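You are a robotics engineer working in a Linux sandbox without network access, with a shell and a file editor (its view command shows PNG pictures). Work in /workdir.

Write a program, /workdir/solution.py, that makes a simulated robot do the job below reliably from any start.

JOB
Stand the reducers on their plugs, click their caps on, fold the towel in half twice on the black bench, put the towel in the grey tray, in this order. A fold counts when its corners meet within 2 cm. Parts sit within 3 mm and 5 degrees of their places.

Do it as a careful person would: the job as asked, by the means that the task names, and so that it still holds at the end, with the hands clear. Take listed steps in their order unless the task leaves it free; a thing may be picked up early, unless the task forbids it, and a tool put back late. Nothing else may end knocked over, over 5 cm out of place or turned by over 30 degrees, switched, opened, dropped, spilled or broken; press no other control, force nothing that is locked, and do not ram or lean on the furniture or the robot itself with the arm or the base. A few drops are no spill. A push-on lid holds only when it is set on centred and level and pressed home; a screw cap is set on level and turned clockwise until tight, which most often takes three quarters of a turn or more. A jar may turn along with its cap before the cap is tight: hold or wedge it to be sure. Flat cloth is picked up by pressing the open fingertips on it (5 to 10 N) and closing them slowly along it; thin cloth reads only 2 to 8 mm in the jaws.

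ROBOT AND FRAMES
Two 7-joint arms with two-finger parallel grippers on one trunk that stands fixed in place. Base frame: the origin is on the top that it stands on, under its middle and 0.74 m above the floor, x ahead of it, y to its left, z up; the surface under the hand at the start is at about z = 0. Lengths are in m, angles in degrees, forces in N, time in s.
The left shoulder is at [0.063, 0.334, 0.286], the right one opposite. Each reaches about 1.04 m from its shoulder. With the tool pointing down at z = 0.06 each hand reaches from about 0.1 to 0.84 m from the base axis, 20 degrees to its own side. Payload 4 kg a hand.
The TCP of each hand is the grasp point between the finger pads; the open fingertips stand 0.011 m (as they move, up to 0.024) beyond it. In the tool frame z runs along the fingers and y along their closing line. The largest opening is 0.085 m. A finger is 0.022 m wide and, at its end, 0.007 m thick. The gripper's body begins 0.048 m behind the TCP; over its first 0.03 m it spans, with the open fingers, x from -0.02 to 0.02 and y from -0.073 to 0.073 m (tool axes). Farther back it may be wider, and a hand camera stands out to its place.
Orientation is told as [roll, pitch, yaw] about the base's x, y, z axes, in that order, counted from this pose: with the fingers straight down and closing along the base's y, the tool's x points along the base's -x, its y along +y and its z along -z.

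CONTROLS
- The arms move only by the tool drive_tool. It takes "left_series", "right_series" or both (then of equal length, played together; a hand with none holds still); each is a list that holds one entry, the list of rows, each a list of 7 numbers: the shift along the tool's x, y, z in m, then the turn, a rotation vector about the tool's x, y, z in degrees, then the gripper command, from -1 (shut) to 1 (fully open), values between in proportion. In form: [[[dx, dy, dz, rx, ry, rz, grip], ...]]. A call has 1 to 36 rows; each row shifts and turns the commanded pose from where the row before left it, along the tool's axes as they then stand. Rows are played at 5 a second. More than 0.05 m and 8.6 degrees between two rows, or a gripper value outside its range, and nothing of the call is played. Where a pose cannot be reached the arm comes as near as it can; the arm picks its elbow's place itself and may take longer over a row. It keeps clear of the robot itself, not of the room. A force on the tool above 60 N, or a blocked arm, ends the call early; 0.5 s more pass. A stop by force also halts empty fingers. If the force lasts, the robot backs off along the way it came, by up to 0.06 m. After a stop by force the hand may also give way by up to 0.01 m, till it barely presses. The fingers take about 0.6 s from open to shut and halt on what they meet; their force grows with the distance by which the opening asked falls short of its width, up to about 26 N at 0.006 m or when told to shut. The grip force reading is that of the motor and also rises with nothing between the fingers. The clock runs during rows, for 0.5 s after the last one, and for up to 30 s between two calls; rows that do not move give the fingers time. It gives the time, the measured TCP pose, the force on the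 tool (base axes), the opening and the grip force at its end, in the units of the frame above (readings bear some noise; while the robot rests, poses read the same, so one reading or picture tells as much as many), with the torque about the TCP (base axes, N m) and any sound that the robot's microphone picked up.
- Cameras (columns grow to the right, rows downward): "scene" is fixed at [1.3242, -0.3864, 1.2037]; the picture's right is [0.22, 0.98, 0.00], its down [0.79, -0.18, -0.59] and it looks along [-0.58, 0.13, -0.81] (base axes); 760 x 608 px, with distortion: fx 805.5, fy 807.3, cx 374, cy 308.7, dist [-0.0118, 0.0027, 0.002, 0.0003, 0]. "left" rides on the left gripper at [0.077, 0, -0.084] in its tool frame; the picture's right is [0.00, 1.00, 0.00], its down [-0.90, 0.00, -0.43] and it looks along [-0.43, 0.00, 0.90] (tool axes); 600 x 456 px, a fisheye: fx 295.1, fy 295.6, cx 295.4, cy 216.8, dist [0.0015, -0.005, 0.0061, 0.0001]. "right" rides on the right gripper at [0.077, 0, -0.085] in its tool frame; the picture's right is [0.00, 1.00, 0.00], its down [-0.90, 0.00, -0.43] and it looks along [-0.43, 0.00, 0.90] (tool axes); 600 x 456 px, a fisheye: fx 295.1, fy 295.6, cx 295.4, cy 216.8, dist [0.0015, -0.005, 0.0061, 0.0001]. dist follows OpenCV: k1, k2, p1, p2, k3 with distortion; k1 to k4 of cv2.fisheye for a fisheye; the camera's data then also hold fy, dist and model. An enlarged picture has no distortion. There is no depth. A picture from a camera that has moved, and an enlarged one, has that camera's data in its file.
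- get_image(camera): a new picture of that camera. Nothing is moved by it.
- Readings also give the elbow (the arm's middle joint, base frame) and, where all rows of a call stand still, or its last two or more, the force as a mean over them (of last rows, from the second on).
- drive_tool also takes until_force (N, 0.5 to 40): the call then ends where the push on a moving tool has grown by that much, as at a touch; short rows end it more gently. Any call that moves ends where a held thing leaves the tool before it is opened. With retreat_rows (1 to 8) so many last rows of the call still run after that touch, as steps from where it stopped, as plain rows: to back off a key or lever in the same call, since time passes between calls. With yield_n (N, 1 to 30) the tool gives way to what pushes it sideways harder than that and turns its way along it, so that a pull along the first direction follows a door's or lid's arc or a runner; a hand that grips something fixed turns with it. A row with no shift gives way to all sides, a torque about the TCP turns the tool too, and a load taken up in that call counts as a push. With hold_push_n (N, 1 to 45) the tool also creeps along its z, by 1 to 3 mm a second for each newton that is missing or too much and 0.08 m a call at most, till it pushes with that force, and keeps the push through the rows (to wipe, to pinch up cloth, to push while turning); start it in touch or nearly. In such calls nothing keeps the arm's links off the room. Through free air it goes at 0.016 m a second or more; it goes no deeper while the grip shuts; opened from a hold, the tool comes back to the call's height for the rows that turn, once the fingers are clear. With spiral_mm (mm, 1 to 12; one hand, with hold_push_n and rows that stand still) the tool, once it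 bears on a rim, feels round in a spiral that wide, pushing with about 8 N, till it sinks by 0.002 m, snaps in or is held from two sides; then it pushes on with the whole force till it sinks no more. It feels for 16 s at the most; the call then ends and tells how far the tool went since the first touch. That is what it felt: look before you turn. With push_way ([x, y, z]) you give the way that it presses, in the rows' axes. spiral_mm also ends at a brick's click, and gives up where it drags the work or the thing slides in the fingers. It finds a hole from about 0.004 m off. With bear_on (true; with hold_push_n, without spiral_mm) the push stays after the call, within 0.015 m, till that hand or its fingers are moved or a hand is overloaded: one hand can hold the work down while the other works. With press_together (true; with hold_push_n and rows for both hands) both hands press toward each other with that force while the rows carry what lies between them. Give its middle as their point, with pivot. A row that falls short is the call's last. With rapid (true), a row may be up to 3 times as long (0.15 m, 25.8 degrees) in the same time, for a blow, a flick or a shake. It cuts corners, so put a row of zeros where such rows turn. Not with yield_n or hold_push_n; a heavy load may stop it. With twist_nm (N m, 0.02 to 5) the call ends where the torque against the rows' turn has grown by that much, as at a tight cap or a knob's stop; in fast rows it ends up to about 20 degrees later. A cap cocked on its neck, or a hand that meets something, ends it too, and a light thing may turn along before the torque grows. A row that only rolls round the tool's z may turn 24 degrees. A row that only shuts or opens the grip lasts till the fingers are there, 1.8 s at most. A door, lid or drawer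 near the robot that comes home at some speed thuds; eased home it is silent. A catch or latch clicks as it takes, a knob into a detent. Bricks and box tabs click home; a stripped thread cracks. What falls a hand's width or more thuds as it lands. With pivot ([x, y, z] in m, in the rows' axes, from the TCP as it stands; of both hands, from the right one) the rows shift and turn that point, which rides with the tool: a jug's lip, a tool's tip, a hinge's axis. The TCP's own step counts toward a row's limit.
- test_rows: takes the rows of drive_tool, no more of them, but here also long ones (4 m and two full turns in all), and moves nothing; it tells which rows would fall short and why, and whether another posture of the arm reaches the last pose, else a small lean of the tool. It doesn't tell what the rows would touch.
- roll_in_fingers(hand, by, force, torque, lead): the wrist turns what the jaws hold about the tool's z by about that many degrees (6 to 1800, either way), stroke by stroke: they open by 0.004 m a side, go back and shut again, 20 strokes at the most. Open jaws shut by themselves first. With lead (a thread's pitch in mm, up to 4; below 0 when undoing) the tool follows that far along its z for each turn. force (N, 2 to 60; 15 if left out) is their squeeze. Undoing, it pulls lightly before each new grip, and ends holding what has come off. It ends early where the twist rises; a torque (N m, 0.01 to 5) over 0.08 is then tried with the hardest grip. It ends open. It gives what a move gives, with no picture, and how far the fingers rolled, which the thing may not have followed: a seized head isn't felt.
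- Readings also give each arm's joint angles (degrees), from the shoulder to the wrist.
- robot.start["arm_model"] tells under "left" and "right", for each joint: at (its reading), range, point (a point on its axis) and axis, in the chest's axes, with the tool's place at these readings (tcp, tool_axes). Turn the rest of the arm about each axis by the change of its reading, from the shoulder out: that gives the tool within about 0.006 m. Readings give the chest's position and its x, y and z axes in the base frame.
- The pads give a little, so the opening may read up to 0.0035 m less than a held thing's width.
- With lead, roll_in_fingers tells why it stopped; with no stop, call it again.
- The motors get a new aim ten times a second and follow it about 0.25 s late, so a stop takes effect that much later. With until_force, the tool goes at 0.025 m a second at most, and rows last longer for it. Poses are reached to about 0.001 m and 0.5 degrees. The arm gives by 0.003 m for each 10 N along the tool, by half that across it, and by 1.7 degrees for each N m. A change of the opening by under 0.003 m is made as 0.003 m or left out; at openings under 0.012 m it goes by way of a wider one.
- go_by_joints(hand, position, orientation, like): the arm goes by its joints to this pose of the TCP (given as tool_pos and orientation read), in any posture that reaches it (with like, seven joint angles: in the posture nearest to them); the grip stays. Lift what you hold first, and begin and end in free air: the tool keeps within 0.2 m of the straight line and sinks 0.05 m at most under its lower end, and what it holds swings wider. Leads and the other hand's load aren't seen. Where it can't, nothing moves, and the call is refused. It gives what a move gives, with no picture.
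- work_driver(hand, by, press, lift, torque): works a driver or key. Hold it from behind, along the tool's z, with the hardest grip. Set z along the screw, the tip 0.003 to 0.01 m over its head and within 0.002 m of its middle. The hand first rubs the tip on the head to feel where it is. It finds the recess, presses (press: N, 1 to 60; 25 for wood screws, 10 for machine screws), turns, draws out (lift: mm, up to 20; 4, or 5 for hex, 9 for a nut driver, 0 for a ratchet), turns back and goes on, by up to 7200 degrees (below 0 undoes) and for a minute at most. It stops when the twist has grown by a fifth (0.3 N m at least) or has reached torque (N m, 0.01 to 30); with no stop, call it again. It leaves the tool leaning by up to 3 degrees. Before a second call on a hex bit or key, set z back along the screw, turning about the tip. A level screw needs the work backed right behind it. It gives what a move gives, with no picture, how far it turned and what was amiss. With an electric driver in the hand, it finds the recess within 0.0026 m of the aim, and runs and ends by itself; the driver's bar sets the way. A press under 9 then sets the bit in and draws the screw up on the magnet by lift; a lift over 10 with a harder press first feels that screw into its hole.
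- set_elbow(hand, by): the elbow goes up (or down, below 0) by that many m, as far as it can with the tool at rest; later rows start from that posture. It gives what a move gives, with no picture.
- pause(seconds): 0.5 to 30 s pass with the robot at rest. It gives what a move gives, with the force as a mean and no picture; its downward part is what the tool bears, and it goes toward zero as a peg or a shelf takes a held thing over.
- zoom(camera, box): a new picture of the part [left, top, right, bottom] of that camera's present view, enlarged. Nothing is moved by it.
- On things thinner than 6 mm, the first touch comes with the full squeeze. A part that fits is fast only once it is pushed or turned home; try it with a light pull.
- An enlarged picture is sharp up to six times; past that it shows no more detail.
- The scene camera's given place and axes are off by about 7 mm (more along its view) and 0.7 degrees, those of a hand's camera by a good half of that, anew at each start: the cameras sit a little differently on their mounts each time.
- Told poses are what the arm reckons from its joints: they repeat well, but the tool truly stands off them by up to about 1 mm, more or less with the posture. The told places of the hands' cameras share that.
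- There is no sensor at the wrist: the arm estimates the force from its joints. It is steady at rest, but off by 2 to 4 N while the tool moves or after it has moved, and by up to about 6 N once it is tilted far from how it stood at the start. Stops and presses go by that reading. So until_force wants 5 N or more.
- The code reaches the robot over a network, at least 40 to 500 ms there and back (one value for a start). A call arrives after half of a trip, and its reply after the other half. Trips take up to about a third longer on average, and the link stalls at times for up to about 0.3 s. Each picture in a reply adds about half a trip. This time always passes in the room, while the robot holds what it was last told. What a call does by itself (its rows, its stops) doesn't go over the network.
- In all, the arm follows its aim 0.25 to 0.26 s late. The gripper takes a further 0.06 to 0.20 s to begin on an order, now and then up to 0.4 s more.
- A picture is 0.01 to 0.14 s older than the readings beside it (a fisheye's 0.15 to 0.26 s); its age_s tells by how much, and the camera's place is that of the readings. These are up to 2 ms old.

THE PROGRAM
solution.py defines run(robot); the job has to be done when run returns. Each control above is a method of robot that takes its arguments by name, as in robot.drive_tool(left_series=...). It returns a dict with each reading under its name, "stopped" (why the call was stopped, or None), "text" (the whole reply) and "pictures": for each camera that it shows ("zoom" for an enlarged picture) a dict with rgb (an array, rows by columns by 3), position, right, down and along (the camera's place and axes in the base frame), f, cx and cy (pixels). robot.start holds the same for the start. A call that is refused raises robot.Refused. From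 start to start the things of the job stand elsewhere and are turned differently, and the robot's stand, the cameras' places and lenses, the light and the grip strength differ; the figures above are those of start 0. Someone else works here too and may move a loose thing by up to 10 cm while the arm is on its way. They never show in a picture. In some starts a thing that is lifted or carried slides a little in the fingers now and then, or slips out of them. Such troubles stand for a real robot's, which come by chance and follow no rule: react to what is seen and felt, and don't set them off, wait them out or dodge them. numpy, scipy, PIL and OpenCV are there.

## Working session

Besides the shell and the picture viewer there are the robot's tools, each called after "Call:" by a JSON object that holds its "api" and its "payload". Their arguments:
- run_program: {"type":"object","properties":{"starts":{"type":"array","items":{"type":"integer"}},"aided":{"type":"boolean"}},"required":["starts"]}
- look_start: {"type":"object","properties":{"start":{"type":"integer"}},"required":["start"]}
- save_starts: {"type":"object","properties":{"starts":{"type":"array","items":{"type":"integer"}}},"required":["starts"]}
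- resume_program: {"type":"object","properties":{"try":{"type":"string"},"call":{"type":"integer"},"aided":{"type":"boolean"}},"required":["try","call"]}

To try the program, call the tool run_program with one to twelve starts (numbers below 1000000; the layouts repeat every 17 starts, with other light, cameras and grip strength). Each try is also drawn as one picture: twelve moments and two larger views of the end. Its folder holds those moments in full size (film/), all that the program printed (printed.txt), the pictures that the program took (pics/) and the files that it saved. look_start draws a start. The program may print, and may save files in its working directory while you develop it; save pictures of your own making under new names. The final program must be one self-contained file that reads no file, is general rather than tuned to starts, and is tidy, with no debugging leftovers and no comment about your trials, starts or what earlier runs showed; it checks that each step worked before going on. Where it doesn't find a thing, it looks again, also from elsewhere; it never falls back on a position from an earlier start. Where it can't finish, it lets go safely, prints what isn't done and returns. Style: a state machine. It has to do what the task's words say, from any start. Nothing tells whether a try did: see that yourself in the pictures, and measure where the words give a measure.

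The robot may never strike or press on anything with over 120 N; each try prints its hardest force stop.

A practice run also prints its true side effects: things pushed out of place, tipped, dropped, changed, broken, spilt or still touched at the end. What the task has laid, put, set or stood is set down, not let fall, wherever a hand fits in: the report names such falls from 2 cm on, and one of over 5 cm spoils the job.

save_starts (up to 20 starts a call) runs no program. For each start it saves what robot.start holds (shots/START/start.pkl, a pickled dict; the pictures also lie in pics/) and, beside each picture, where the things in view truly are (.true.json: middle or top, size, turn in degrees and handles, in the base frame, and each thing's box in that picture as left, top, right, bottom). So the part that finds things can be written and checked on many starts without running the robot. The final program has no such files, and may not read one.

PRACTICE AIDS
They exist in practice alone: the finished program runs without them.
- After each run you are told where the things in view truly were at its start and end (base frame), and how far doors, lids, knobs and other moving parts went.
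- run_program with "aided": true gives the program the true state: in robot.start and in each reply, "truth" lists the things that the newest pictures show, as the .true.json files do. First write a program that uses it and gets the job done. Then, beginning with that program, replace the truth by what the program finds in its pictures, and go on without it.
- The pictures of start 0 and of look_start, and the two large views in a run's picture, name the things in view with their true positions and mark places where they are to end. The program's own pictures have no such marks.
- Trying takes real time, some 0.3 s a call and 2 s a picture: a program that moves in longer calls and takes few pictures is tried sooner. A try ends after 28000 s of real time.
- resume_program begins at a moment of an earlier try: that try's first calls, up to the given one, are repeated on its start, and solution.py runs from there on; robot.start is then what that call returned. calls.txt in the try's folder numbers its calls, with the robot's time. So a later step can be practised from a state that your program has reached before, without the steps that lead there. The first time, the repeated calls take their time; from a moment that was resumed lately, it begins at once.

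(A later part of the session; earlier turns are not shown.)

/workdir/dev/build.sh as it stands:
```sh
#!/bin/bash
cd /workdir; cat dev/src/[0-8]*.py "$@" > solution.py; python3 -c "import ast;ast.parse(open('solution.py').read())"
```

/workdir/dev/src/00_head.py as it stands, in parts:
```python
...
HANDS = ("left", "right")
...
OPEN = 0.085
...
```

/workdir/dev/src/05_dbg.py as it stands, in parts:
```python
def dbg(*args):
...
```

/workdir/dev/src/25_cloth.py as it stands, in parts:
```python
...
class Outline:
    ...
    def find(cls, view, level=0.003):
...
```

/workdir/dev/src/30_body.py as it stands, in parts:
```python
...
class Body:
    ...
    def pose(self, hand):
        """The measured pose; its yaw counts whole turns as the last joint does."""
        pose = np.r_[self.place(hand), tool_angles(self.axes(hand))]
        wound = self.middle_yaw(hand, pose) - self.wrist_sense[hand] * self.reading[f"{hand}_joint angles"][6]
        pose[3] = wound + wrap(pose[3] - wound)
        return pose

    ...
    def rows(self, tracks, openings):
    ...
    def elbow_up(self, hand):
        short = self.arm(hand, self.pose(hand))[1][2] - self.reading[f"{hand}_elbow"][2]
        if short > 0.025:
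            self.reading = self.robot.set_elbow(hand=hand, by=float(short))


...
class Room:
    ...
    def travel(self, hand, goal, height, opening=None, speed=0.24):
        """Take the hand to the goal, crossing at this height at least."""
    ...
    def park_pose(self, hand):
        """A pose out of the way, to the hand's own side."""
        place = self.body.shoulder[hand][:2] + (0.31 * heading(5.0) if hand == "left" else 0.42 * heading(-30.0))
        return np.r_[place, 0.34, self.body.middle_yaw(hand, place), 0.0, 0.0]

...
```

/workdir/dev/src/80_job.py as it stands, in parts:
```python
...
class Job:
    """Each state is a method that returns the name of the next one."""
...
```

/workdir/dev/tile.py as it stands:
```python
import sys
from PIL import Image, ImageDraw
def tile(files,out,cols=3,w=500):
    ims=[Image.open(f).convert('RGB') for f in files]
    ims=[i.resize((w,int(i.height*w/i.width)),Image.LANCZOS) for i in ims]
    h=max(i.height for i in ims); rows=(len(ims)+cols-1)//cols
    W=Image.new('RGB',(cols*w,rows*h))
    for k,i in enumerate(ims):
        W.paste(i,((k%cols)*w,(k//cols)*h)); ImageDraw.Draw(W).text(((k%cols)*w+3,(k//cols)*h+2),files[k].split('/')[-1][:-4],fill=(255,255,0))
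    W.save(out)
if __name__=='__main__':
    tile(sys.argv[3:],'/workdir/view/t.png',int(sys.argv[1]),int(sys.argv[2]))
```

```bash
cd /workdir; python3 dev/summ.py 059 | cut -c1-420
```

```text
##### 059_start0
 !!fetch the small reducer is no longer where it was None!!
  398 z10,1,23,1 s90,103,133,188 #1 a0.28 >edge >take_heap p3.3 >diagonal #2 a0.41 p1.5 >neighbour #3 a0.59 p0.0 p2.1 !!lay_by_neighbour the towel has slipped out of the fingers None   sn!! >put_down
  518 z1,1,15,40 s92,279,183,142 #4 a0.31 >edge >take_heap p2.1 >diagonal #5 a0.45 hid p2.4 >neighbour #6 a0.58 p2.1
  615 z1,13,7,1 s140,383,286,358 #7 a0.87 >edge p2.4/0.0 p1.5
  667 z5,12,10,1 s284,367,286,386 #8 a1.01 [0: -4,3,7,3 sk3 st3 bl 4,13,6,14] >smooth
  710 z5,9,6,1 s289,379,293,391 #9 a1.01 [0: -2,2,6,3 sk6 st3 bl 2,5,6,9] >fold p2.4/2.4
  749 z1,1,15,1 s292,16,291,12 #10 a0.52 [1: 9,3,5,1 sk4 st2 bl 13,-2,0,-1] >fold p2.7/2.4
  797 z-42,-35,14,9 s17,208,8,219 #11 a0.35 >edge p2.1/2.7
  849 z2,9,6,9 s184,190,158,387 #12 a0.74 >edge p2.4/2.7
  891 z13,5,1,9 s287,386,284,370 #13 a1.01 [0: 3,-1,1,3 sk5 st3 bl 15,4,10,6] >smooth
  934 z3,4,1,8 s291,388,285,376 #14 a1.01 [0: 3,2,1,3 sk5 st2 bl 14,5,8,6] >edge p2.4/2.4
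  973 z26,3,1,8 s278,304,286,321 #15 a0.90 >edge p2.1/2.1
 1024 z10,12,13,10 s285,376,282,385 #16 a1.01 [0: 3,-2,2,5 sk4 st3 bl 6,8,5,7] >smooth
 1068 z7,8,8,6 s291,383,290,390 #17 a1.01 [0: 4,-1,2,4 sk4 st2 bl 5,6,4,4] >fold p2.4/2.4
 1108 z10,8,1,7 s291,21,293,10 #18 a0.52 [1: 10,3,2,1 sk1 st3 bl 8,2,1,-0] >fold p3.9/3.3
 1154 z11,1,-14,-6 s15,135,9,129 #19 a0.31 >edge >take_heap p2.1 >diagonal #20 a0.50 hid p2.1 >neighbour #21 a0.52 p2.4
 1256 z10,3,1,1 s248,382,177,241 #22 a0.51 >finish
##### 059_start2
  378 z4,1,32,1 s81,101,129,206 #1 a0.27 >edge >take_heap p4.8 >diagonal #2 a0.48 hid p1.6 >neighbour #3 a0.46 hid p0.0 p3.2
  480 z37,1,7,1 s235,354,265,216 #4 a0.48 >edge >take_heap p0.0 p1.9 >diagonal #5 a0.52 hid p1.9 >neighbour #6 a0.63 p1.9
  586 z2,18,1,1 s285,378,285,377 #7 a1.00 [0: 3,1,-1,-0 sk16 st5 bl 13,4,4,14] >smooth
  629 z2,12,1,1 s287,386,292,391 #8 a1.02 [0: 2,0,2,5 sk11 st2 bl 8,1,3,6] >fold p2.4/2.4
  668 z1,1,2,1 s293,11,292,15 #9 a0.51 [1: 3,-0,12,1 sk4 st1 bl -2,-1,14,7] >fold p2.4/3.2
  712 z9,10,2,1 s58,110,6,161 #10 a0.29 >edge >take_heap p2.9 >diagonal #11 a0.48 hid p1.9 >neighbour #12 a0.88 hid p1.2 !!lay_by_neighbour the towel has slipped out of the fingers stopped i!! >put_down
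  806 z14,17,4,1 s143,311,51,136 #13 a0.37 >edge >take_heap p2.9 >diagonal #14 a0.64 hid p2.4 >neighbour #15 a0.59 p1.9
  902 z1,24,3,2 s207,375,285,371 #16 a0.94 >edge p2.9/2.4
  949 z1,17,18,2 s283,380,280,383 #17 a1.00 [0: -2,2,3,-0 sk13 st7 bl 6,8,6,11] >smooth
  990 z2,10,3,3 s292,390,290,388 #18 a1.01 [0: 2,3,2,0 sk10 st2 bl 4,2,5,6] >fold p2.4/2.4
 1041 z1,1,2,4 s297,8,292,21 #19 a0.51 [1: -2,2,13,0 sk3 st3 bl -3,-3,13,8] >fold !!fold the left hand doesn't get to its place None!! >put_down
 1068 z1,1,2,4 s297,8,292,21 #20 a0.52 [1: -1,6,12,5 sk2 st4 bl -2,-0,12,8] >fold !!fold the left hand doesn't get to its place None!! >put_down
 1095 z1,1,2,4 s297,8,292,21 #21 a0.52 [1: -1,6,12,5 sk3 st4 bl -2,-1,13,7] >fold !!fold the left hand doesn't get to its place None!! >put_down
 1126 z1,1,2,4 s297,8,292,21 #22 a0.51 [1: -1,2,13,0 sk3 st3 bl -2,-3,13,8] >fold !!fold the left hand doesn't get to its place None!!
##### 059_start4
 !!fit the load has left the fingers stopped in row 9 (right hand): th!! !!fit the load has left the fingers stopped in row 4 (right hand): th!! !!fetch no large reducer is to be seen None!! !!fetch no large reducer is to be seen None!! !!fetch no large reducer is to be seen None!! !!fetch no large reducer is to be seen None!! !!fetch no large reducer is to be seen None!! !!fetch no large reducer is to be seen None!!
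##### 059_start5
 !!fit the load has left the fingers stopped in row 4 (right hand): th!!
  374 z8,1,39,2 s93,94,129,181 #1 a0.27 >edge >take_heap p2.5 >diagonal #2 a0.56 hid p2.8 >neighbour #3 a0.51 p0.0 p1.9 !!lay_by_neighbour the towel has slipped out of the fingers stopped i!! >put_down
  484 z31,1,1,1 s139,181,166,273 #4 a0.36 >edge >take_heap p2.8 >diagonal #5 a0.55 hid p1.9 >neighbour #6 a0.53 p1.9
  566 z7,1,1,1 s273,371,280,377 #7 a1.00 [0: -2,1,0,0 sk14 st4 bl 20,6,13,4] >smooth
  605 z3,1,1,1 s259,371,285,384 #8 a0.96 [0: -22,-1,-9,2 sk2 st17 bl 13,5,7,4] >edge p1.9/1.5
  647 z7,1,10,1 s275,370,278,382 #9 a1.01 [0: 4,-2,2,4 sk6 st2 bl 20,4,13,6] >smooth
  677 z6,1,6,1 s276,373,289,386 #10 a1.01 [0: 2,4,3,2 sk6 st3 bl 19,1,10,6] >edge p2.5/1.5
  717 z1,17,1,14 s283,385,269,379 #11 a1.00 [0: 2,8,-3,-3 sk1 st6 bl 12,10,8,13] >smooth
  764 z1,13,1,10 s290,390,289,388 #12 a1.02 [0: 4,6,1,2 sk0 st4 bl 5,3,7,6] >fold p2.5/2.8
  816 z1,17,1,1 s283,36,289,4 #13 a0.52 [1: 5,2,2,4 sk1 st3 bl -2,-1,8,6] >fold p2.5/1.9
  851 z-736,-735,-739,-732 s129,139,218,200 #14 a0.02 >edge >take_heap !!take_heap the towel is no longer where it was None!! >put_down
  876 z-736,-735,-739,-732 s129,139,218,200 #15 a0.02 >edge >take_heap !!take_heap the right hand doesn't get to its place None!! >put_down !!put_down the right hand doesn't get to its place None!! >put_down
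  912 z-736,-735,-739,-732 s129,139,218,200 #16 a0.02 >edge >take_heap !!take_heap the right hand doesn't get to its place None!!
##### 059_start6
  439 z10,1,23,1 s91,103,133,188 #1 a0.28 >edge >take_heap p2.9 >diagonal #2 a0.58 hid p2.9 >neighbour #3 a0.61 p1.6
  540 z1,16,12,1 s251,379,240,343 #4 a0.92 >edge p2.3/0.0 p1.6
  605 z21,9,10,1 s278,388,281,346 #5 a0.95 [0: -3,-1,5,-25 sk-9 st13 bl 9,20,4,2] >edge p2.0/2.9
  661 !!study the left hand doesn't get to its place None!! >put_down !!put_down the left hand doesn't get to its place None!! >put_down !!put_down the left hand doesn't get to its place None!! >put_down !!put_down the left hand doesn't get to its place None!! >put_down !!put_down the left hand doesn't get to its place None!!
##### 059_start8
 !!fit the load has left the fingers stopped in row 6 (right hand): th!! !!fetch no small reducer is to be seen None!! !!fetch no small reducer is to be seen None!! !!fetch no small reducer is to be seen None!! !!fetch no small reducer is to be seen None!! !!fetch no small reducer is to be seen None!! !!fetch no small reducer is to be seen None!! !!fetch no small reducer is to be seen None!! !!fetch no small reducer 
##### 059_start9
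  367 z6,1,30,1 s90,85,156,199 #1 a0.28 >edge >take_heap p0.0 p0.0 p2.3 >diagonal #2 a0.40 p1.2 >neighbour #3 a0.54 p1.6 !!lay_by_neighbour the towel has slipped out of the fingers stopped i!! >put_down
  476 z7,15,6,1 s206,213,119,32 #4 a0.31 >edge p2.9/10.4
  522 z8,27,1,17 s107,286,102,333 #5 a0.44 >edge >take_heap p0.0 p2.0 >diagonal #6 a0.47 p0.0 p3.6 >neighbour #7 a0.55 >diagonal #8 a0.32 p1.2 >neighbour #9 a0.57 >diagonal #10 a0.38 p0.0 p2.0 >neighbour #11 a0.55 >diagonal #12 a0.45 p2.3 >neighbour #13 a0.81 hid p2.3
  782 z9,10,13,1 s227,312,197,336 #14 a0.57 >edge p2.3/1.6
  828 z3,1,38,3 s241,42,199,75 #15 a0.24 >take_heap p1.6 >diagonal !!lay_by_diagonal the towel has slipped out of the fingers stopped in!! >put_down
  870 z5,4,23,1 s212,148,170,106 #16 a0.28 >finish
##### 059_start12
  456 z10,1,23,1 s90,103,133,188 #1 a0.27 >edge >take_heap p2.8 >diagonal #2 a0.53 hid p2.8 >neighbour #3 a0.66 p0.0 p2.4
  578 z13,1,1,17 s152,366,278,383 #4 a0.85 >edge p2.1/2.1 !!lay_by_edge the towel has slipped out of the fingers stopped in row!! >put_down
  635 z1,1,1,6 s149,152,239,191 #5 a0.39 >edge >take_heap p2.4 >diagonal #6 a0.58 p2.1 >neighbour #7 a0.68 p2.4
  749 z1,25,1,17 s272,363,282,390 #8 a1.01 [0: -3,4,4,3 sk-4 st4 bl 7,18,3,8] >smooth !!smooth the left hand doesn't get to its place None!! >put_down
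  816 z1,19,1,13 s290,384,284,392 #9 a1.01 [0: -4,4,4,1 sk-4 st2 bl 7,1,3,4] >smooth !!smooth the left hand doesn't get to its place None!! >put_down
  879 z1,19,1,13 s290,384,284,392 #10 a1.02 [0: -2,5,4,2 sk-4 st3 bl 7,-2,4,5] >smooth !!smooth the right hand doesn't get to its place None!! >put_down
  925 z1,19,1,13 s290,384,284,392 #11 a1.02 [0: -3,5,5,2 sk-4 st2 bl 8,2,4,4] >smooth !!smooth the right hand doesn't get to its place None!!
```

```bash
cd /workdir; for s in 4 8; do echo "#### $s"; awk '/TROUBLE/{c++} c<2' runs/059_start$s/dbg.txt | grep -v "seated?" | tail -14 | cut -c1-220; done
```

```text
#### 4
tray [0.305 0.030 8.2] 0.664
12 [[large reducer [0.353 -0.932]] [small reducer [0.471 -0.812]] [small reducer [0.377 -0.805]] [small reducer [0.465 -0.438]] [red cap [0.220 -0.420]] [large reducer [0.343 -0.394]] [red cap [0.479 -0.604]] [red cap [0
== choose 32 (36)
== fetch 32 (36)
look large reducer [0.485 -0.708] [1.4 -0.155] 0.774 [0.484 -0.707 0.052 138.6 0.000 0.000] 0.292
look large reducer [0.485 -0.708] [-0.257 -0.083] 0.838 [0.485 -0.708 0.052 138.6 0.000 0.000] 0.292
== fit 49 (48)
TROUBLE fit the load has left the fingers stopped in row 9 (right hand): the held thing left the tool; the commanded pose is now the measured one  
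== regain 52 (50)
== choose 57 (57)
== fetch 57 (57)
look large reducer [0.354 -0.933] [1.2 -1.1] 0.774 [0.353 -0.932 0.052 123.5 0.000 0.000] 0.771
look large reducer [0.354 -0.933] [0.025 -0.048] 0.829 [0.354 -0.933 0.052 123.5 0.000 0.000] 0.771
== fit 69 (67)
#### 8
look small reducer [0.744 -0.168] [2.0 -0.545] 0.923 [0.742 -0.168 0.048 201.3 0.000 0.000] 1.9
look small reducer [0.744 -0.167] [0.027 0.858] 0.971 [0.744 -0.168 0.048 201.3 0.000 0.000] 1.9
== fit 142 (147)
held [-0.328 0.516 -0.333] 0.282 0.972 29.5
down -0.328 [-3.9 2.4 6.9]
== choose 154 (160)
== fetch 154 (160)
look small reducer [0.838 -0.441] [-0.384 -1.4] 0.931 [0.835 -0.439 0.048 172.4 18.0 0.000] 7.1
look small reducer [0.838 -0.441] [-0.083 0.075] 0.971 [0.835 -0.440 0.048 172.4 18.0 0.000] 7.1
== fit 164 (170)
held [0.025 0.680 -1.7] 0.613 0.829 29.3
down -1.9 [-5.9 1.1 7.1]
== choose 176 (182)
== fetch 176 (182)
```

```bash
cd /workdir; for s in 2 6 12; do echo "#### $s"; grep -n -m1 -B7 "doesn't get to its" runs/059_start$s/dbg.txt | cut -c1-230; done; python3 - <<'EOF'
from PIL import Image
import glob
print(sorted(glob.glob('/workdir/runs/059_start6/film/*')))
EOF
python3 dev/tile.py 3 640 $(ls runs/059_start6/film/* | tail -1) $(ls runs/059_start12/film/* | tail -1) $(ls runs/059_start2/film/* | tail -1); tail -5 runs/059_start6/calls.txt
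```

```text
#### 2
398-    [laid] [[0.434 -0.118 0.001] [0.165 -0.244 0.001] [0.157 -0.245 0.002] [0.415 -0.109 0.005]] sides [0.297 0.008 0.292 0.021] diag [0.305 0.284] open 0.500 top 0.025 MAX 305 305
399-== study 1041 (1775)
400-    [survey] [[0.434 -0.118 0.001] [0.165 -0.243 0.001] [0.157 -0.245 0.002] [0.415 -0.109 0.004]] sides [0.297 0.008 0.292 0.021] diag [0.305 0.284] open 0.520 top 0.016 MAX 305 305
401-  outline 19 area 0.514 hidden 0 [[[0.245 -0.417] 0.666] [[0.158 -0.248] 0.915] [[0.513 -0.276] 1.4] [[0.408 -0.109] 2.3]]
402-  shape 1 sides [-1.7 2.1 13.1 0.343] skew 3.0 stray 3.2 blunt [-2.6 -3.1 12.7 7.8] [[0.248 -0.413] [0.507 -0.278] [0.424 -0.099] [0.152 -0.242]]
403-== fold 1051 (1783)
404-  fold [24.6] 1.0 [0.296 -0.186 0.023 297.1 0.000 0.000] [0.372 -0.335 0.023 117.1 0.000 0.000]
405:TROUBLE fold the left hand doesn't get to its place None                                                             
#### 6
215-    [pinch] [[0.170 -0.479 0.025] [0.143 -0.201 0.009] [0.508 -0.224 0.019] [0.494 -0.464 0.013]] sides [0.280 0.366 0.240 0.325] diag [0.423 0.439] open 0.940 top 0.028 MAX 439 439
216-  lay 8.3 [0.146 -0.301 187.4] 0.247
217-  carried [0.567 -0.246 0.396 98.0 0.246] miss [-0.824 0.409 -0.107 0.623 -0.109] [2.0 2.9] None
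218-    [hang] [[0.568 -0.423 0.044] [0.525 -0.140 0.017] [0.549 -0.123 0.402] [0.580 -0.373 0.393]] sides [0.288 0.386 0.252 0.353] diag [0.467 0.446] open 0.130 top 0.408 MAX 467 301
219-  carried [0.147 -0.302 0.007 97.5 0.246] miss [1.5 -1.0 -0.739 0.150 -0.894] [2.0 2.9] None
220-    [laid] [[0.504 -0.439 0.005] [0.496 -0.145 0.001] [0.132 -0.180 0.013] [0.159 -0.428 0.005]] sides [0.294 0.366 0.250 0.345] diag [0.453 0.440] open 0.930 top 0.029 MAX 453 453
221-== study 661 (941)
222:TROUBLE study the left hand doesn't get to its place None                                                             
#### 12
244-  outline 8 area 1.011 hidden 0 [[[0.558 0.001] 0.357] [[0.166 -0.045] 1.3] [[0.204 -0.324] 1.4]]
245-  shape 0 sides [-2.7 3.7 4.0 2.7] skew -4.5 stray 3.7 blunt [6.8 18.3 3.4 8.1] [[0.199 -0.330] [0.588 -0.293] [0.560 0.003] [0.165 -0.035]]
246-== smooth 757 (1152)
247-  stroke 0 left 9.2 [0.205 -0.322 0.028 -39.0 0.000 -0.000]
248-  stroke 1 right 0.399 [0.580 -0.287 0.028 230.3 0.000 0.000]
249-  stroke 2 right 0.661 [0.554 -0.005 0.028 140.4 0.000 0.000]
250-  stroke 3 right 7.6 [0.173 -0.042 0.028 231.0 0.000 0.000]
251:TROUBLE smooth the left hand doesn't get to its place None                                                             
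['/workdir/runs/059_start6/film/00_0s.png', '/workdir/runs/059_start6/film/01_44s.png', '/workdir/runs/059_start6/film/02_81s.png', '/workdir/runs/059_start6/film/03_118s.png', '/workdir/runs/059_start6/film/04_169s.png', '/workdir/runs/059_start6/film/05_236s.png', '/workdir/runs/059_start6/film/06_373s.png', '/workdir/runs/059_start6/film/07_473s.png', '/workdir/runs/059_start6/film/08_537s.png', '/workdir/runs/059_start6/film/09_594s.png', '/workdir/runs/059_start6/film/10_649s.png', '/workdir/runs/059_start6/film/11_689s.png']
410 684.2 s drive_tool
411 685.2 s drive_tool
412 686.7 s drive_tool
413 687.7 s drive_tool
414 688.6 s drive_tool
```

View /workdir/view/t.png

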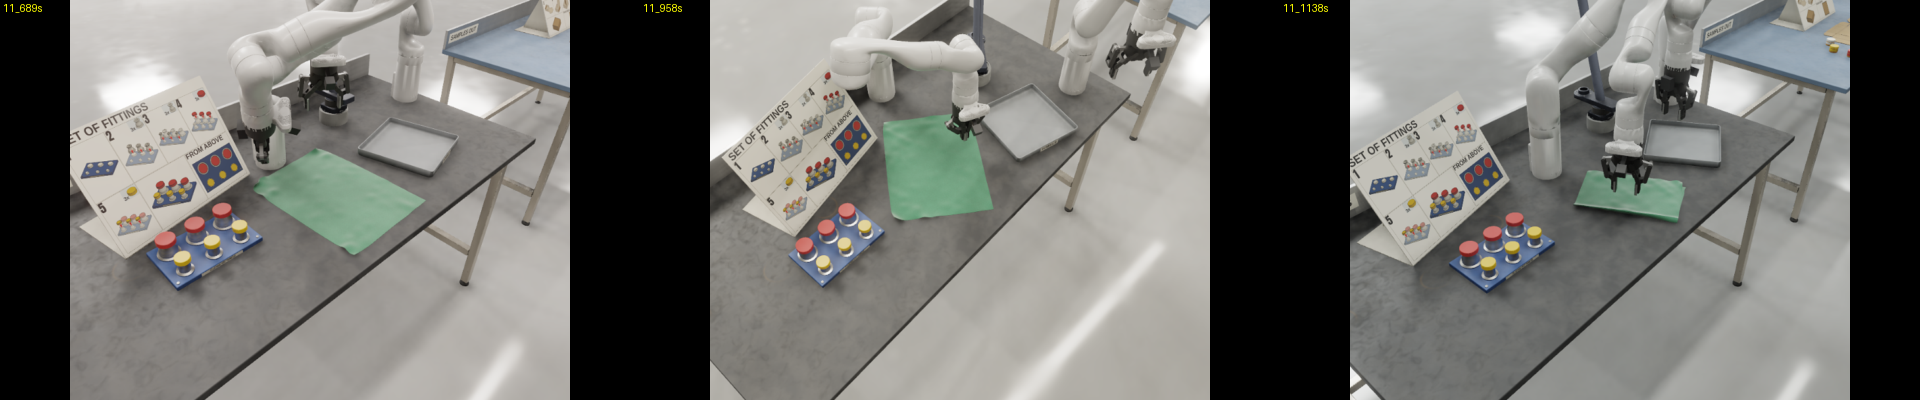

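```bash
cd /workdir; grep -B12 -m1 "lay 8.3" runs/059_start6/dbg.txt | grep pressed | cut -c1-200; grep -A9 -m3 "== smooth" runs/059_start12/dbg.txt | grep "stroke\|TROUBLE" | tail -5; grep STATE runs/059_start{2,6,12}/dbg.txt | cut -c1-330
cat > dev/x5.py <<'EOF'

def run(robot):
    job = Job(robot); b, room = job.body, job.room
    play = b.play
    def loud(rows, **k):
        r = play(rows, **k)
        t = b.reading['text']
        dbg('   play', list(rows), len(next(iter(rows.values()))), [b.pose(h) for h in rows], [b.reading[h + '_joint angles'] for h in rows], [b.reading[h + '_elbow'] for h in rows], t[:t.find('time')][:500] if 'short' in t or r else '')
        return r
    b.play = loud
    for h in HANDS: b.elbow_up(h)
    def go(h, p):
        dbg('go', h, p)
        try: room.travel(h, np.array(p, float), 0.13, 0.04)
        except Trouble as t: dbg('TROUBLE', t, b.reading['text'][:900])
    def park(h):
        dbg('park', h)
        try: room.park(h)
        except Trouble as t: dbg('TROUBLE', t, b.reading['text'][:900])
    park('left'); park('right')
    go('left', [0.205, -0.322, 0.12, -39.0, 0, 0]); park('left')
    go('right', [0.372, -0.335, 0.12, 117.1, 0, 0]); go('left', [0.296, -0.186, 0.12, 297.1, 0, 0]); park('left')
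    go('right', [0.163, -0.424, 0.13, 150, 0, 0]); go('left', [0.131, -0.18, 0.13, 50, 0, 0]); park('left')
    r = robot.test_rows(left_series=[b.rows([b.pose('left'), room.park_pose('left')], [OPEN])]); dbg({k: v for k, v in r.items() if k != 'pictures'})
EOF
./dev/build.sh dev/x5.py
```

```text
  stroke 0 left 9.1 [0.205 -0.321 0.028 -39.1 0.000 -0.000]
  stroke 1 right 0.416 [0.581 -0.288 0.028 230.2 0.000 0.000]
  stroke 2 right 0.660 [0.554 -0.005 0.028 140.4 0.000 0.000]
  stroke 3 right 7.3 [0.173 -0.042 0.028 231.1 0.000 0.000]
TROUBLE smooth the right hand doesn't get to its place None                                                             
runs/059_start2/dbg.txt:STATE {'brink': [0.5513537489271327, -0.3616157883296745, 449.86599967427736], 'plate': [0.250619823187683, -0.67507593480975, 269.86599967427736], 'leaflet': [-0.03199999999999987, -0.6679999999999997, 103.33333333333333], 'tray': [0.29950000000000004, 0.061, 25.5], 'mounts': {'scene': [-0.00047, -0.0122
runs/059_start6/dbg.txt:STATE {'brink': [0.5504634750984247, -0.360988633685636, 449.86579886096786], 'plate': [0.24972484091947877, -0.6759888938997073, 269.86579886096786], 'leaflet': [0.020000000000000188, -0.6399999999999997, 102.0], 'tray': [0.29950000000000004, 0.035999999999999976, 14.25], 'mounts': {'scene': [-0.00184, -
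runs/059_start12/dbg.txt:STATE {'brink': [0.6574738829811599, -0.02092173878625847, 494.95092507358225], 'plate': [0.6541778282232128, -0.442247959251983, 314.95092507358225], 'leaflet': [0.3920000000000005, -0.5319999999999996, 148.0], 'tray': [0.233, 0.13949999999999996, 28.5], 'mounts': {'scene': [0.00792, -0.00554, 0.00215, 
```

Call:
{"api": "run_program", "payload": {"starts": [12], "aided": true}}

```text
start 12: the program ran to its end; ended at 71 s after 33 calls; force stops 0; side effects: none; picture: runs/060_start12/film.png
truly, at the start (base frame, m): large reducer middle [0.925, -0.378, 0.023], turned -19.0 degrees; large reducer middle [0.635, -0.263, 0.023], turned -96.0 degrees; large reducer middle [0.851, -0.576, 0.023], turned 171.0 degrees; small reducer middle [0.805, -0.334, 0.02], turned 123.0 degrees; small reducer middle [0.698, -0.334, 0.02], turned 152.0 degrees; small reducer middle [0.744, -0.252, 0.02], turned -8.0 degrees; red dust cap middle [0.531, -0.154, 0.006], turned 104.0 degrees; red dust cap middle [0.641, -0.137, 0.006], turned -164.0 degrees; red dust cap middle [0.492, -0.262, 0.006], turned -25.0 degrees; yellow dust cap middle [0.442, -0.321, 0.006], turned 96.0 degrees; yellow dust cap middle [0.45, 0.047, 0.006], turned -153.0 degrees; yellow dust cap middle [0.559, -0.03, 0.006], turned -150.0 degrees; towel middle [0.38, -0.122, 0.021], its own corners [[0.47, -0.195, 0.01], [0.385, -0.224, 0.001], [0.341, -0.134, 0.023], [0.405, -0.019, 0.001]], 27% lying open; black bench top [0.376, -0.26, 0.0], turned 135.0 degrees; towel tray top [0.233, 0.138, 0.004], turned 119.0 degrees; fittings leaflet middle [0.393, -0.534, 0.133], turned 148.0 degrees
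truly, at the end (base frame, m): large reducer middle [0.925, -0.378, 0.023], turned -19.0 degrees; large reducer middle [0.635, -0.263, 0.023], turned -96.0 degrees; large reducer middle [0.851, -0.576, 0.023], turned 171.0 degrees; small reducer middle [0.805, -0.334, 0.02], turned 123.0 degrees; small reducer middle [0.698, -0.334, 0.02], turned 152.0 degrees; small reducer middle [0.744, -0.252, 0.02], turned -8.0 degrees; red dust cap middle [0.531, -0.154, 0.006], turned 104.0 degrees; red dust cap middle [0.641, -0.137, 0.006], turned -164.0 degrees; red dust cap middle [0.492, -0.262, 0.006], turned -25.0 degrees; yellow dust cap middle [0.442, -0.321, 0.006], turned 96.0 degrees; yellow dust cap middle [0.45, 0.047, 0.006], turned -153.0 degrees; yellow dust cap middle [0.559, -0.03, 0.006], turned -150.0 degrees; towel middle [0.38, -0.122, 0.021], its own corners [[0.47, -0.195, 0.01], [0.385, -0.224, 0.001], [0.341, -0.134, 0.023], [0.405, -0.019, 0.001]], 27% lying open; black bench top [0.376, -0.26, 0.0], turned 135.0 degrees; towel tray top [0.233, 0.138, 0.004], turned 119.0 degrees; fittings leaflet middle [0.37, -0.521, 0.133], turned 161.0 degrees
```

```bash
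cd /workdir; R=$(ls -d runs/* | tail -1); cat $R/dbg.txt $R/printed.txt | cut -c1-700
```

```text
park left
   play [left] 26 [[0.373 0.360 0.341 184.8 0.000 -0.200]] [[28.5 -0.200 34.8 100.6 0.000 79.6 1.5]] [[0.065 0.335 0.707]] 
park right
   play [right] 22 [[0.427 -0.545 0.339 149.8 0.100 0.100]] [[-6.1 16.8 33.9 83.0 -9.5 83.0 9.9]] [[0.183 -0.350 0.688]] 
go left [0.205 -0.322 0.120 -39.0 0 0]
   play [left] 31 [[0.211 -0.310 0.131 -35.0 0.300 -0.300]] [[71.4 58.4 -15.8 45.6 13.8 77.7 132.1]] [[0.180 -0.007 0.508]] 
   play [left] 5 [[0.211 -0.310 0.131 -34.9 0.200 -0.200]] [[71.3 58.2 -15.8 45.9 13.7 77.5 132.0]] [[0.180 -0.006 0.509]] 
   play [left] 5 [[0.211 -0.310 0.131 -34.8 0.200 -0.200]] [[71.3 58.3 -15.8 45.9 13.7 77.5 132.0]] [[0.180 -0.006 0.509]] 
TROUBLE the left hand doesn't get to its place time: 20.3
left_tool_pos: [0.211, -0.3099, 0.1309]
left_orientation: [0.2, 0.2, -34.8]
left_force: [-1.0, 0.5, 1.9]
left_wrist_torque: [-0.18, 0.12, 0.25]
left_width: 0.0403
left_grip_force: 0.0
left_joint angles: [71.3, 58.3, -15.8, 45.9, 13.7, 77.5, 132.0]
left_elbow: [0.1802, -0.006, 0.509]
left hand out of reach, approached as far as the arm can: row 1 (row 1: the arm would meet the other arm; short by 0.007 m and 2.0 degrees)
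right_tool_pos: [0.4273, -0.5446, 0.3391]
right_orientation: [-0.1, 0.1, 149.8]
right_force: [0.5, 1.4, -0.1]
right_wrist_torque: [-0.22, -0.01, 0.0]
right_width: 0.0851
right_grip_force: 0.0
right_joint angles: [-6.1, 16.8, 33.9, 83.0, -9.4, 83.0, 9.8]
right_elbow: [0.183, -0.35, 0.6878]
left joints allow a turn about the tool's z of: [50.0, -330.0]
chest position: [0.0002, 0.0, 0.2857]
chest axes: [[1.0, 0.0, 0.0], [0.0, 1.0, 0.0], [0.0, 0.0, 1.0]]
park left
   play [left] 32 [[0.211 -0.310 0.131 -34.8 0.200 -0.200]] [[71.3 58.3 -15.8 45.9 13.7 77.5 132.0]] [[0.180 -0.006 0.509]] 
   play [left] 32 [[0.211 -0.310 0.131 -34.8 0.200 -0.200]] [[71.3 58.3 -15.8 45.9 13.7 77.5 132.0]] [[0.180 -0.006 0.509]] 
   play [left] 32 [[0.211 -0.310 0.131 -34.8 0.200 -0.200]] [[71.3 58.3 -15.8 45.9 13.7 77.5 132.0]] [[0.180 -0.006 0.509]] 
TROUBLE the left hand doesn't get to its place time: 24.6
left_tool_pos: [0.211, -0.3099, 0.1309]
left_orientation: [0.2, 0.2, -34.8]
left_force: [-0.9, 0.6, 2.1]
left_wrist_torque: [-0.18, 0.13, 0.24]
left_width: 0.0851
left_grip_force: 0.0
left_joint angles: [71.3, 58.3, -15.8, 45.9, 13.7, 77.5, 132.0]
left_elbow: [0.1802, -0.006, 0.509]
left hand out of reach, approached as far as the arm can: row 1 (row 1: the arm would meet the other arm; short by 0.035 m and 0.0 degrees)
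right_tool_pos: [0.4273, -0.5447, 0.3391]
right_orientation: [-0.1, 0.1, 149.8]
right_force: [0.4, 1.4, -0.1]
right_wrist_torque: [-0.19, -0.02, -0.01]
right_width: 0.0851
right_grip_force: 0.2
right_joint angles: [-6.1, 16.8, 33.9, 83.0, -9.4, 83.0, 9.8]
right_elbow: [0.183, -0.35, 0.6878]
left joints allow a turn about the tool's z of: [50.0, -330.0]
chest position: [0.0002, 0.0, 0.2857]
chest axes: [[1.0, 0.0, 0.0], [0.0, 1.0, 0.0], [0.0, 0.0, 1.0]]
go right [0.372 -0.335 0.120 117.1 0 0]
   play [right] 11 [[0.371 -0.335 0.120 117.3 0.100 -0.200]] [[-11.8 18.8 -13.5 126.3 7.7 35.8 -70.0]] [[0.190 -0.363 0.685]] 
go left [0.296 -0.186 0.120 297.1 0 0]
   play [left] 48 [[0.203 -0.305 0.132 -13.5 0.200 -0.300]] [[60.7 65.2 -55.3 47.5 48.4 84.7 95.2]] [[0.253 0.003 0.467]] 
   play [left] 46 [[0.203 -0.305 0.132 -13.5 0.200 -0.300]] [[60.7 65.2 -55.3 47.5 48.4 84.7 95.3]] [[0.253 0.003 0.467]] 
   play [left] 46 [[0.203 -0.305 0.132 -13.5 0.200 -0.300]] [[60.7 65.2 -55.3 47.5 48.4 84.7 95.3]] [[0.253 0.003 0.467]] 
TROUBLE the left hand doesn't get to its place time: 42.2
left_tool_pos: [0.2031, -0.3047, 0.1317]
left_orientation: [0.3, 0.2, -13.5]
left_force: [1.0, -0.4, 1.2]
left_wrist_torque: [0.03, -0.01, 0.01]
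left_width: 0.0403
left_grip_force: 0.1
left_joint angles: [60.7, 65.2, -55.3, 47.5, 48.4, 84.7, 95.3]
left_elbow: [0.253, 0.0029, 0.467]
left hand out of reach, approached as far as the arm can: row 1
right_tool_pos: [0.371, -0.335, 0.1201]
right_orientation: [0.2, 0.1, 117.2]
right_force: [-1.6, -0.4, 0.6]
right_wrist_torque: [0.26, -0.29, 0.06]
right_width: 0.0403
right_grip_force: 0.1
right_joint angles: [-11.8, 18.7, -13.5, 126.3, 7.7, 35.8, -70.0]
right_elbow: [0.19, -0.3629, 0.6849]
chest position: [0.0002, 0.0, 0.2857]
chest axes: [[1.0, 0.0, 0.0], [0.0, 1.0, 0.0], [0.0, 0.0, 1.0]]
park left
   play [left] 30 [[0.203 -0.305 0.132 -13.5 0.200 -0.300]] [[60.7 65.2 -55.3 47.5 48.4 84.7 95.3]] [[0.253 0.003 0.467]] 
   play [left] 30 [[0.203 -0.305 0.132 -13.5 0.200 -0.300]] [[60.7 65.2 -55.3 47.5 48.4 84.7 95.3]] [[0.253 0.003 0.467]] 
   play [left] 30 [[0.203 -0.305 0.132 -13.5 0.200 -0.300]] [[60.7 65.2 -55.3 47.5 48.4 84.7 95.3]] [[0.253 0.003 0.467]] 
TROUBLE the left hand doesn't get to its place time: 50.1
left_tool_pos: [0.2031, -0.3047, 0.1317]
left_orientation: [0.3, 0.2, -13.5]
left_force: [0.8, -0.4, 1.4]
left_wrist_torque: [0.02, -0.02, 0.02]
left_width: 0.0851
left_grip_force: 0.1
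left_joint angles: [60.7, 65.2, -55.3, 47.5, 48.4, 84.7, 95.3]
left_elbow: [0.253, 0.0029, 0.467]
left hand out of reach, approached as far as the arm can: row 1
right_tool_pos: [0.371, -0.3349, 0.1202]
right_orientation: [0.2, 0.1, 117.2]
right_force: [-1.6, -0.4, 0.2]
right_wrist_torque: [0.24, -0.28, 0.05]
right_width: 0.0403
right_grip_force: 0.0
right_joint angles: [-11.8, 18.7, -13.5, 126.3, 7.7, 35.8, -70.0]
right_elbow: [0.19, -0.3629, 0.6849]
chest position: [0.0002, 0.0, 0.2857]
chest axes: [[1.0, 0.0, 0.0], [0.0, 1.0, 0.0], [0.0, 0.0, 1.0]]
go right [0.163 -0.424 0.130 150 0 0]
   play [right] 12 [[0.163 -0.425 0.180 150.3 0.000 0.200]] [[-16.1 -15.3 20.7 144.9 6.8 49.6 2.0]] [[-0.046 -0.305 0.692]] 
   play [right] 6 [[0.163 -0.424 0.180 149.8 -0.000 0.100]] [[-16.1 -15.3 20.3 144.9 6.7 49.7 1.2]] [[-0.046 -0.305 0.692]] 
   play [right] 6 [[0.164 -0.424 0.180 149.8 -0.000 0.100]] [[-16.1 -15.1 20.3 144.8 6.6 49.6 1.2]] [[-0.045 -0.306 0.693]] 
TROUBLE the right hand doesn't get to its place time: 56.3
left_tool_pos: [0.2031, -0.3046, 0.1315]
left_orientation: [0.3, 0.2, -13.5]
left_force: [0.9, -0.6, 1.2]
left_wrist_torque: [0.05, -0.01, 0.01]
left_width: 0.0851
left_grip_force: 0.2
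left_joint angles: [60.7, 65.2, -55.3, 47.6, 48.4, 84.7, 95.3]
left_elbow: [0.253, 0.0029, 0.467]
right_tool_pos: [0.164, -0.4239, 0.1797]
right_orientation: [-0.1, 0.0, 149.8]
right_force: [-1.6, 0.3, -1.7]
right_wrist_torque: [-0.05, -0.34, -0.08]
right_width: 0.0403
right_grip_force: 0.1
right_joint angles: [-16.1, -15.1, 20.3, 144.8, 6.6, 49.6, 1.2]
right_elbow: [-0.0449, -0.3059, 0.693]
right hand out of reach, approached as far as the arm can: row 3 (row 3: joint 4 at its end (1 is at the shoulder); short by 0.025 m and 0.0 degrees)
right joints allow a turn about the tool's z of: [0.0, -140.0]
chest position: [0.0002, 0.0, 0.2857]
chest axes: [[1.0, 0.0, 0.0], [0.0, 1.0, 0.0], [0.0, 0.0, 
go left [0.131 -0.180 0.130 50 0 0]
   play [left] 14 [[0.203 -0.305 0.131 -13.5 0.200 -0.300]] [[60.7 65.2 -55.3 47.6 48.4 84.7 95.2]] [[0.253 0.003 0.467]] 
   play [left] 14 [[0.203 -0.304 0.131 -13.5 0.200 -0.300]] [[71.1 57.2 -17.2 48.6 14.7 76.3 109.2]] [[0.179 -0.002 0.516]] 
   play [left] 10 [[0.131 -0.180 0.130 49.9 -0.000 0.200]] [[80.4 37.6 -2.6 87.4 2.1 54.9 46.3]] [[0.108 0.078 0.619]] 
park left
   play [left] 22 [[0.372 0.361 0.339 185.3 -0.100 -0.300]] [[34.1 -0.500 40.4 101.0 0.100 79.5 1.1]] [[0.064 0.335 0.707]] 
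{'stopped': None, 'text': 'every row is in reach', 'every row is in reach': '', 'truth': [{'name': 'large reducer', 'centre': [0.925, -0.378, 0.023], 'size': [0.055, 0.055, 0.045], 'yaw': -19.0, 'tilt': 0, 'foot_top_z': [0.0, 0.045]}, {'name': 'large reducer', 'centre': [0.635, -0.263, 0.023], 'size': [0.055, 0.055, 0.045], 'yaw': -96.0, 'tilt': 0, 'foot_top_z': [0.0, 0.045]}, {'name': 'large reducer', 'centre': [0.851, -0.576, 0.023], 'size': [0.055, 0.055, 0.045], 'yaw': 171.0, 'tilt': 0, 'foot_top_z': [0.0, 0.045]}, {'name': 'small reducer', 'centre': [0.805, -0.334, 0.02], 'size': [0.04, 0.04, 0.04], 'yaw': 123.0, 'tilt': 0, 'foot_top_z': [0.0, 0.04]}, {'name': 'small reducer', 'centre':
```

```bash
cd /workdir; for s in 0 2 5; do echo "#### $s"; awk '/shape 1/{c=1} c&&/== study/{c=0} c' runs/059_start$s/dbg.txt | grep -v "pinch\]\|unmoved" | head -22 | cut -c1-150; done; python3 dev/tile.py 4 450 runs/059_start0/outline_{10,11,18,19}.png runs/059_start2/outline_{09,10}.png runs/059_start5/outline_13.png runs/059_start2/outline_19.png
```

```text
#### 0
  shape 1 sides [9.3 3.1 4.8 0.844] skew 4.0 stray 2.2 blunt [13.3 -2.1 0.114 -0.822] [[0.255 -0.161] [0.548 -0.240] [0.598 -0.047] [0.309 0.028]]
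== fold 756 (1182)
  fold [26.3] 1.0 [0.451 -0.021 0.023 254.6 0.000 0.000] [0.406 -0.184 0.023 74.6 0.000 0.000]
  pressed l [0.451 -0.021 0.023 254.6 -0.200 -0.200] [0.500 2.0 5.7] r [0.406 -0.184 0.023 74.3 -0.200 0.100] [-0.400 0.800 5.6]
  pinched [left right] [2.7 2.4]
  lay 14.1 [0.461 -0.056 225.0] 0.169
  carried [0.605 0.089 0.151 135.1 0.167] miss [-0.125 0.409 0.299 0.030 -2.1] [2.7 2.4] None
    [hang] [[0.537 0.034 0.001] [0.581 0.131 -0.063] [0.692 0.042 0.026] [0.668 0.038 0.024]] sides [0.124 0.168 0.024 0.133] diag [0.157 0.154] open 
  carried [0.461 -0.057 0.008 135.1 0.169] miss [0.521 -0.291 -0.100 0.101 -0.094] [2.7 2.4] None
    [laid] [[0.520 0.160 -0.031] [0.537 0.160 -0.023] [0.614 -0.030 0.013] [0.612 -0.036 0.009]] sides [0.019 0.208 0.007 0.220] diag [0.216 0.212] op
  shape 1 sides [9.9 3.4 2.2 0.522] skew 0.586 stray 3.2 blunt [7.7 2.4 0.873 -0.372] [[0.256 -0.162] [0.549 -0.241] [0.597 -0.047] [0.310 0.027]]
== fold 1115 (1759)
  fold [26.4] 1.0 [0.450 -0.022 0.023 255.0 0.000 0.000] [0.407 -0.185 0.023 75.0 0.000 0.000]
  pressed l [0.451 -0.022 0.022 254.7 -0.100 -0.100] [-1.0 2.7 5.9] r [0.407 -0.185 0.023 75.3 -0.200 -0.000] [0.400 -0.100 5.7]
  pinched [left right] [3.9 3.3]
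  lay 14.1 [0.461 -0.056 225.0] 0.169
  carried [0.605 0.088 0.150 135.2 0.170] miss [0.056 -0.429 -0.507 0.164 1.2] [3.9 3.3] None
    [hang] [[0.695 0.044 0.024] [0.668 0.021 0.028] [0.614 0.073 -0.041] [0.615 0.096 -0.042]] sides [0.036 0.102 0.023 0.116] diag [0.108 0.115] open
  carried [0.461 -0.056 0.009 135.1 0.170] miss [0.085 0.304 1.1 0.089 1.1] [4.5 3.3] None
    [laid] [[0.618 -0.030 0.012] [0.609 -0.037 0.001] [0.584 0.094 -0.013] [0.587 0.093 -0.005]] sides [0.016 0.134 0.009 0.128] diag [0.131 0.132] op
#### 2
  shape 1 sides [2.6 -0.241 11.6 1.1] skew 4.2 stray 1.3 blunt [-1.9 -0.914 13.8 6.6] [[0.248 -0.417] [0.510 -0.277] [0.424 -0.101] [0.154 -0.244]]
== fold 678 (1066)
  fold [25.5] 1.0 [0.297 -0.187 0.023 297.3 0.000 0.000] [0.373 -0.336 0.023 117.3 0.000 0.000]
  pressed l [0.296 -0.188 0.023 297.4 -0.100 0.300] [-1.1 0.500 6.2] r [0.373 -0.335 0.022 117.3 -0.200 -0.000] [1.0 1.3 5.5]
  pinched [left right] [2.4 3.2]
  lay 8.1 [0.372 -0.210 179.9] 0.167
  carried [0.591 -0.211 0.151 90.1 0.168] miss [-0.245 0.042 -0.411 0.211 0.762] [2.4 3.2] None
    [hang] [[0.584 -0.260 -0.040] [0.579 -0.224 -0.026] [0.569 -0.120 0.023] [0.600 -0.120 0.028]] sides [0.039 0.115 0.031 0.156] diag [0.154 0.119] 
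  carried [0.371 -0.211 0.009 90.5 0.167] miss [-0.428 -0.310 1.3 0.669 -0.550] [2.4 2.9] None
    [laid] [[0.560 -0.276 0.010] [0.545 -0.220 0.011] [0.490 -0.124 0.002] [0.493 -0.130 0.001]] sides [0.058 0.111 0.007 0.161] diag [0.168 0.104] op
  shape 1 sides [-1.7 2.1 13.1 0.343] skew 3.0 stray 3.2 blunt [-2.6 -3.1 12.7 7.8] [[0.248 -0.413] [0.507 -0.278] [0.424 -0.099] [0.152 -0.242]]
== fold 1051 (1783)
  fold [24.6] 1.0 [0.296 -0.186 0.023 297.1 0.000 0.000] [0.372 -0.335 0.023 117.1 0.000 0.000]
TROUBLE fold the left hand doesn't get to its place None                                                             
== put_down 1058 (1787)
  shape 1 sides [-0.531 5.8 11.9 5.3] skew 2.3 stray 3.6 blunt [-1.9 -0.482 12.5 7.6] [[0.250 -0.418] [0.510 -0.282] [0.423 -0.100] [0.152 -0.242]]
== fold 1073 (1798)
  fold [19.4] 1.0 [0.296 -0.186 0.023 297.2 0.000 0.000] [0.375 -0.340 0.023 117.2 0.000 0.000]
TROUBLE fold the left hand doesn't get to its place None                                                             
== put_down 1084 (1805)
  shape 1 sides [-0.567 5.6 12.5 5.3] skew 3.3 stray 3.8 blunt [-1.8 -0.700 12.8 7.4] [[0.250 -0.418] [0.510 -0.282] [0.424 -0.100] [0.153 -0.242]]
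== fold 1100 (1816)
#### 5
  shape 1 sides [4.8 2.5 2.4 4.5] skew 1.1 stray 2.7 blunt [-1.8 -0.785 8.1 5.9] [[0.228 -0.219] [0.525 -0.257] [0.550 -0.060] [0.256 -0.020]]
== fold 824 (1251)
  fold [28.6] 1.0 [0.401 -0.057 0.023 262.3 0.000 0.000] [0.378 -0.226 0.023 82.3 0.000 0.000]
  pressed l [0.402 -0.057 0.023 262.1 0.000 0.100] [-1.8 -0.200 6.7] r [0.379 -0.226 0.022 82.4 -0.300 0.000] [1.6 -2.6 6.4]
  pinched [left right] [2.5 1.9]
  lay 15.6 [0.508 -0.178 225.0] 0.170
  carried [0.621 -0.048 0.147 121.5 0.167] miss [-32.6 -14.6 -4.1 -13.5 -3.5] [2.5 2.5] None
    [hang] [[0.559 0.022 0.020] [0.588 0.045 0.032] [0.636 -0.060 -0.063] [0.534 -0.100 0.001]] sides [0.039 0.150 0.127 0.126] diag [0.140 0.158] ope
  carried [0.623 -0.048 0.138 122.1 0.167] miss [115.0 130.3 129.6 -12.8 -3.2] [2.5 2.5] None
    [laid] [[0.566 0.023 0.009] [0.586 0.039 0.018] [0.640 -0.075 -0.073] [0.536 -0.097 0.001]] sides [0.027 0.156 0.130 0.124] diag [0.148 0.146] ope
```

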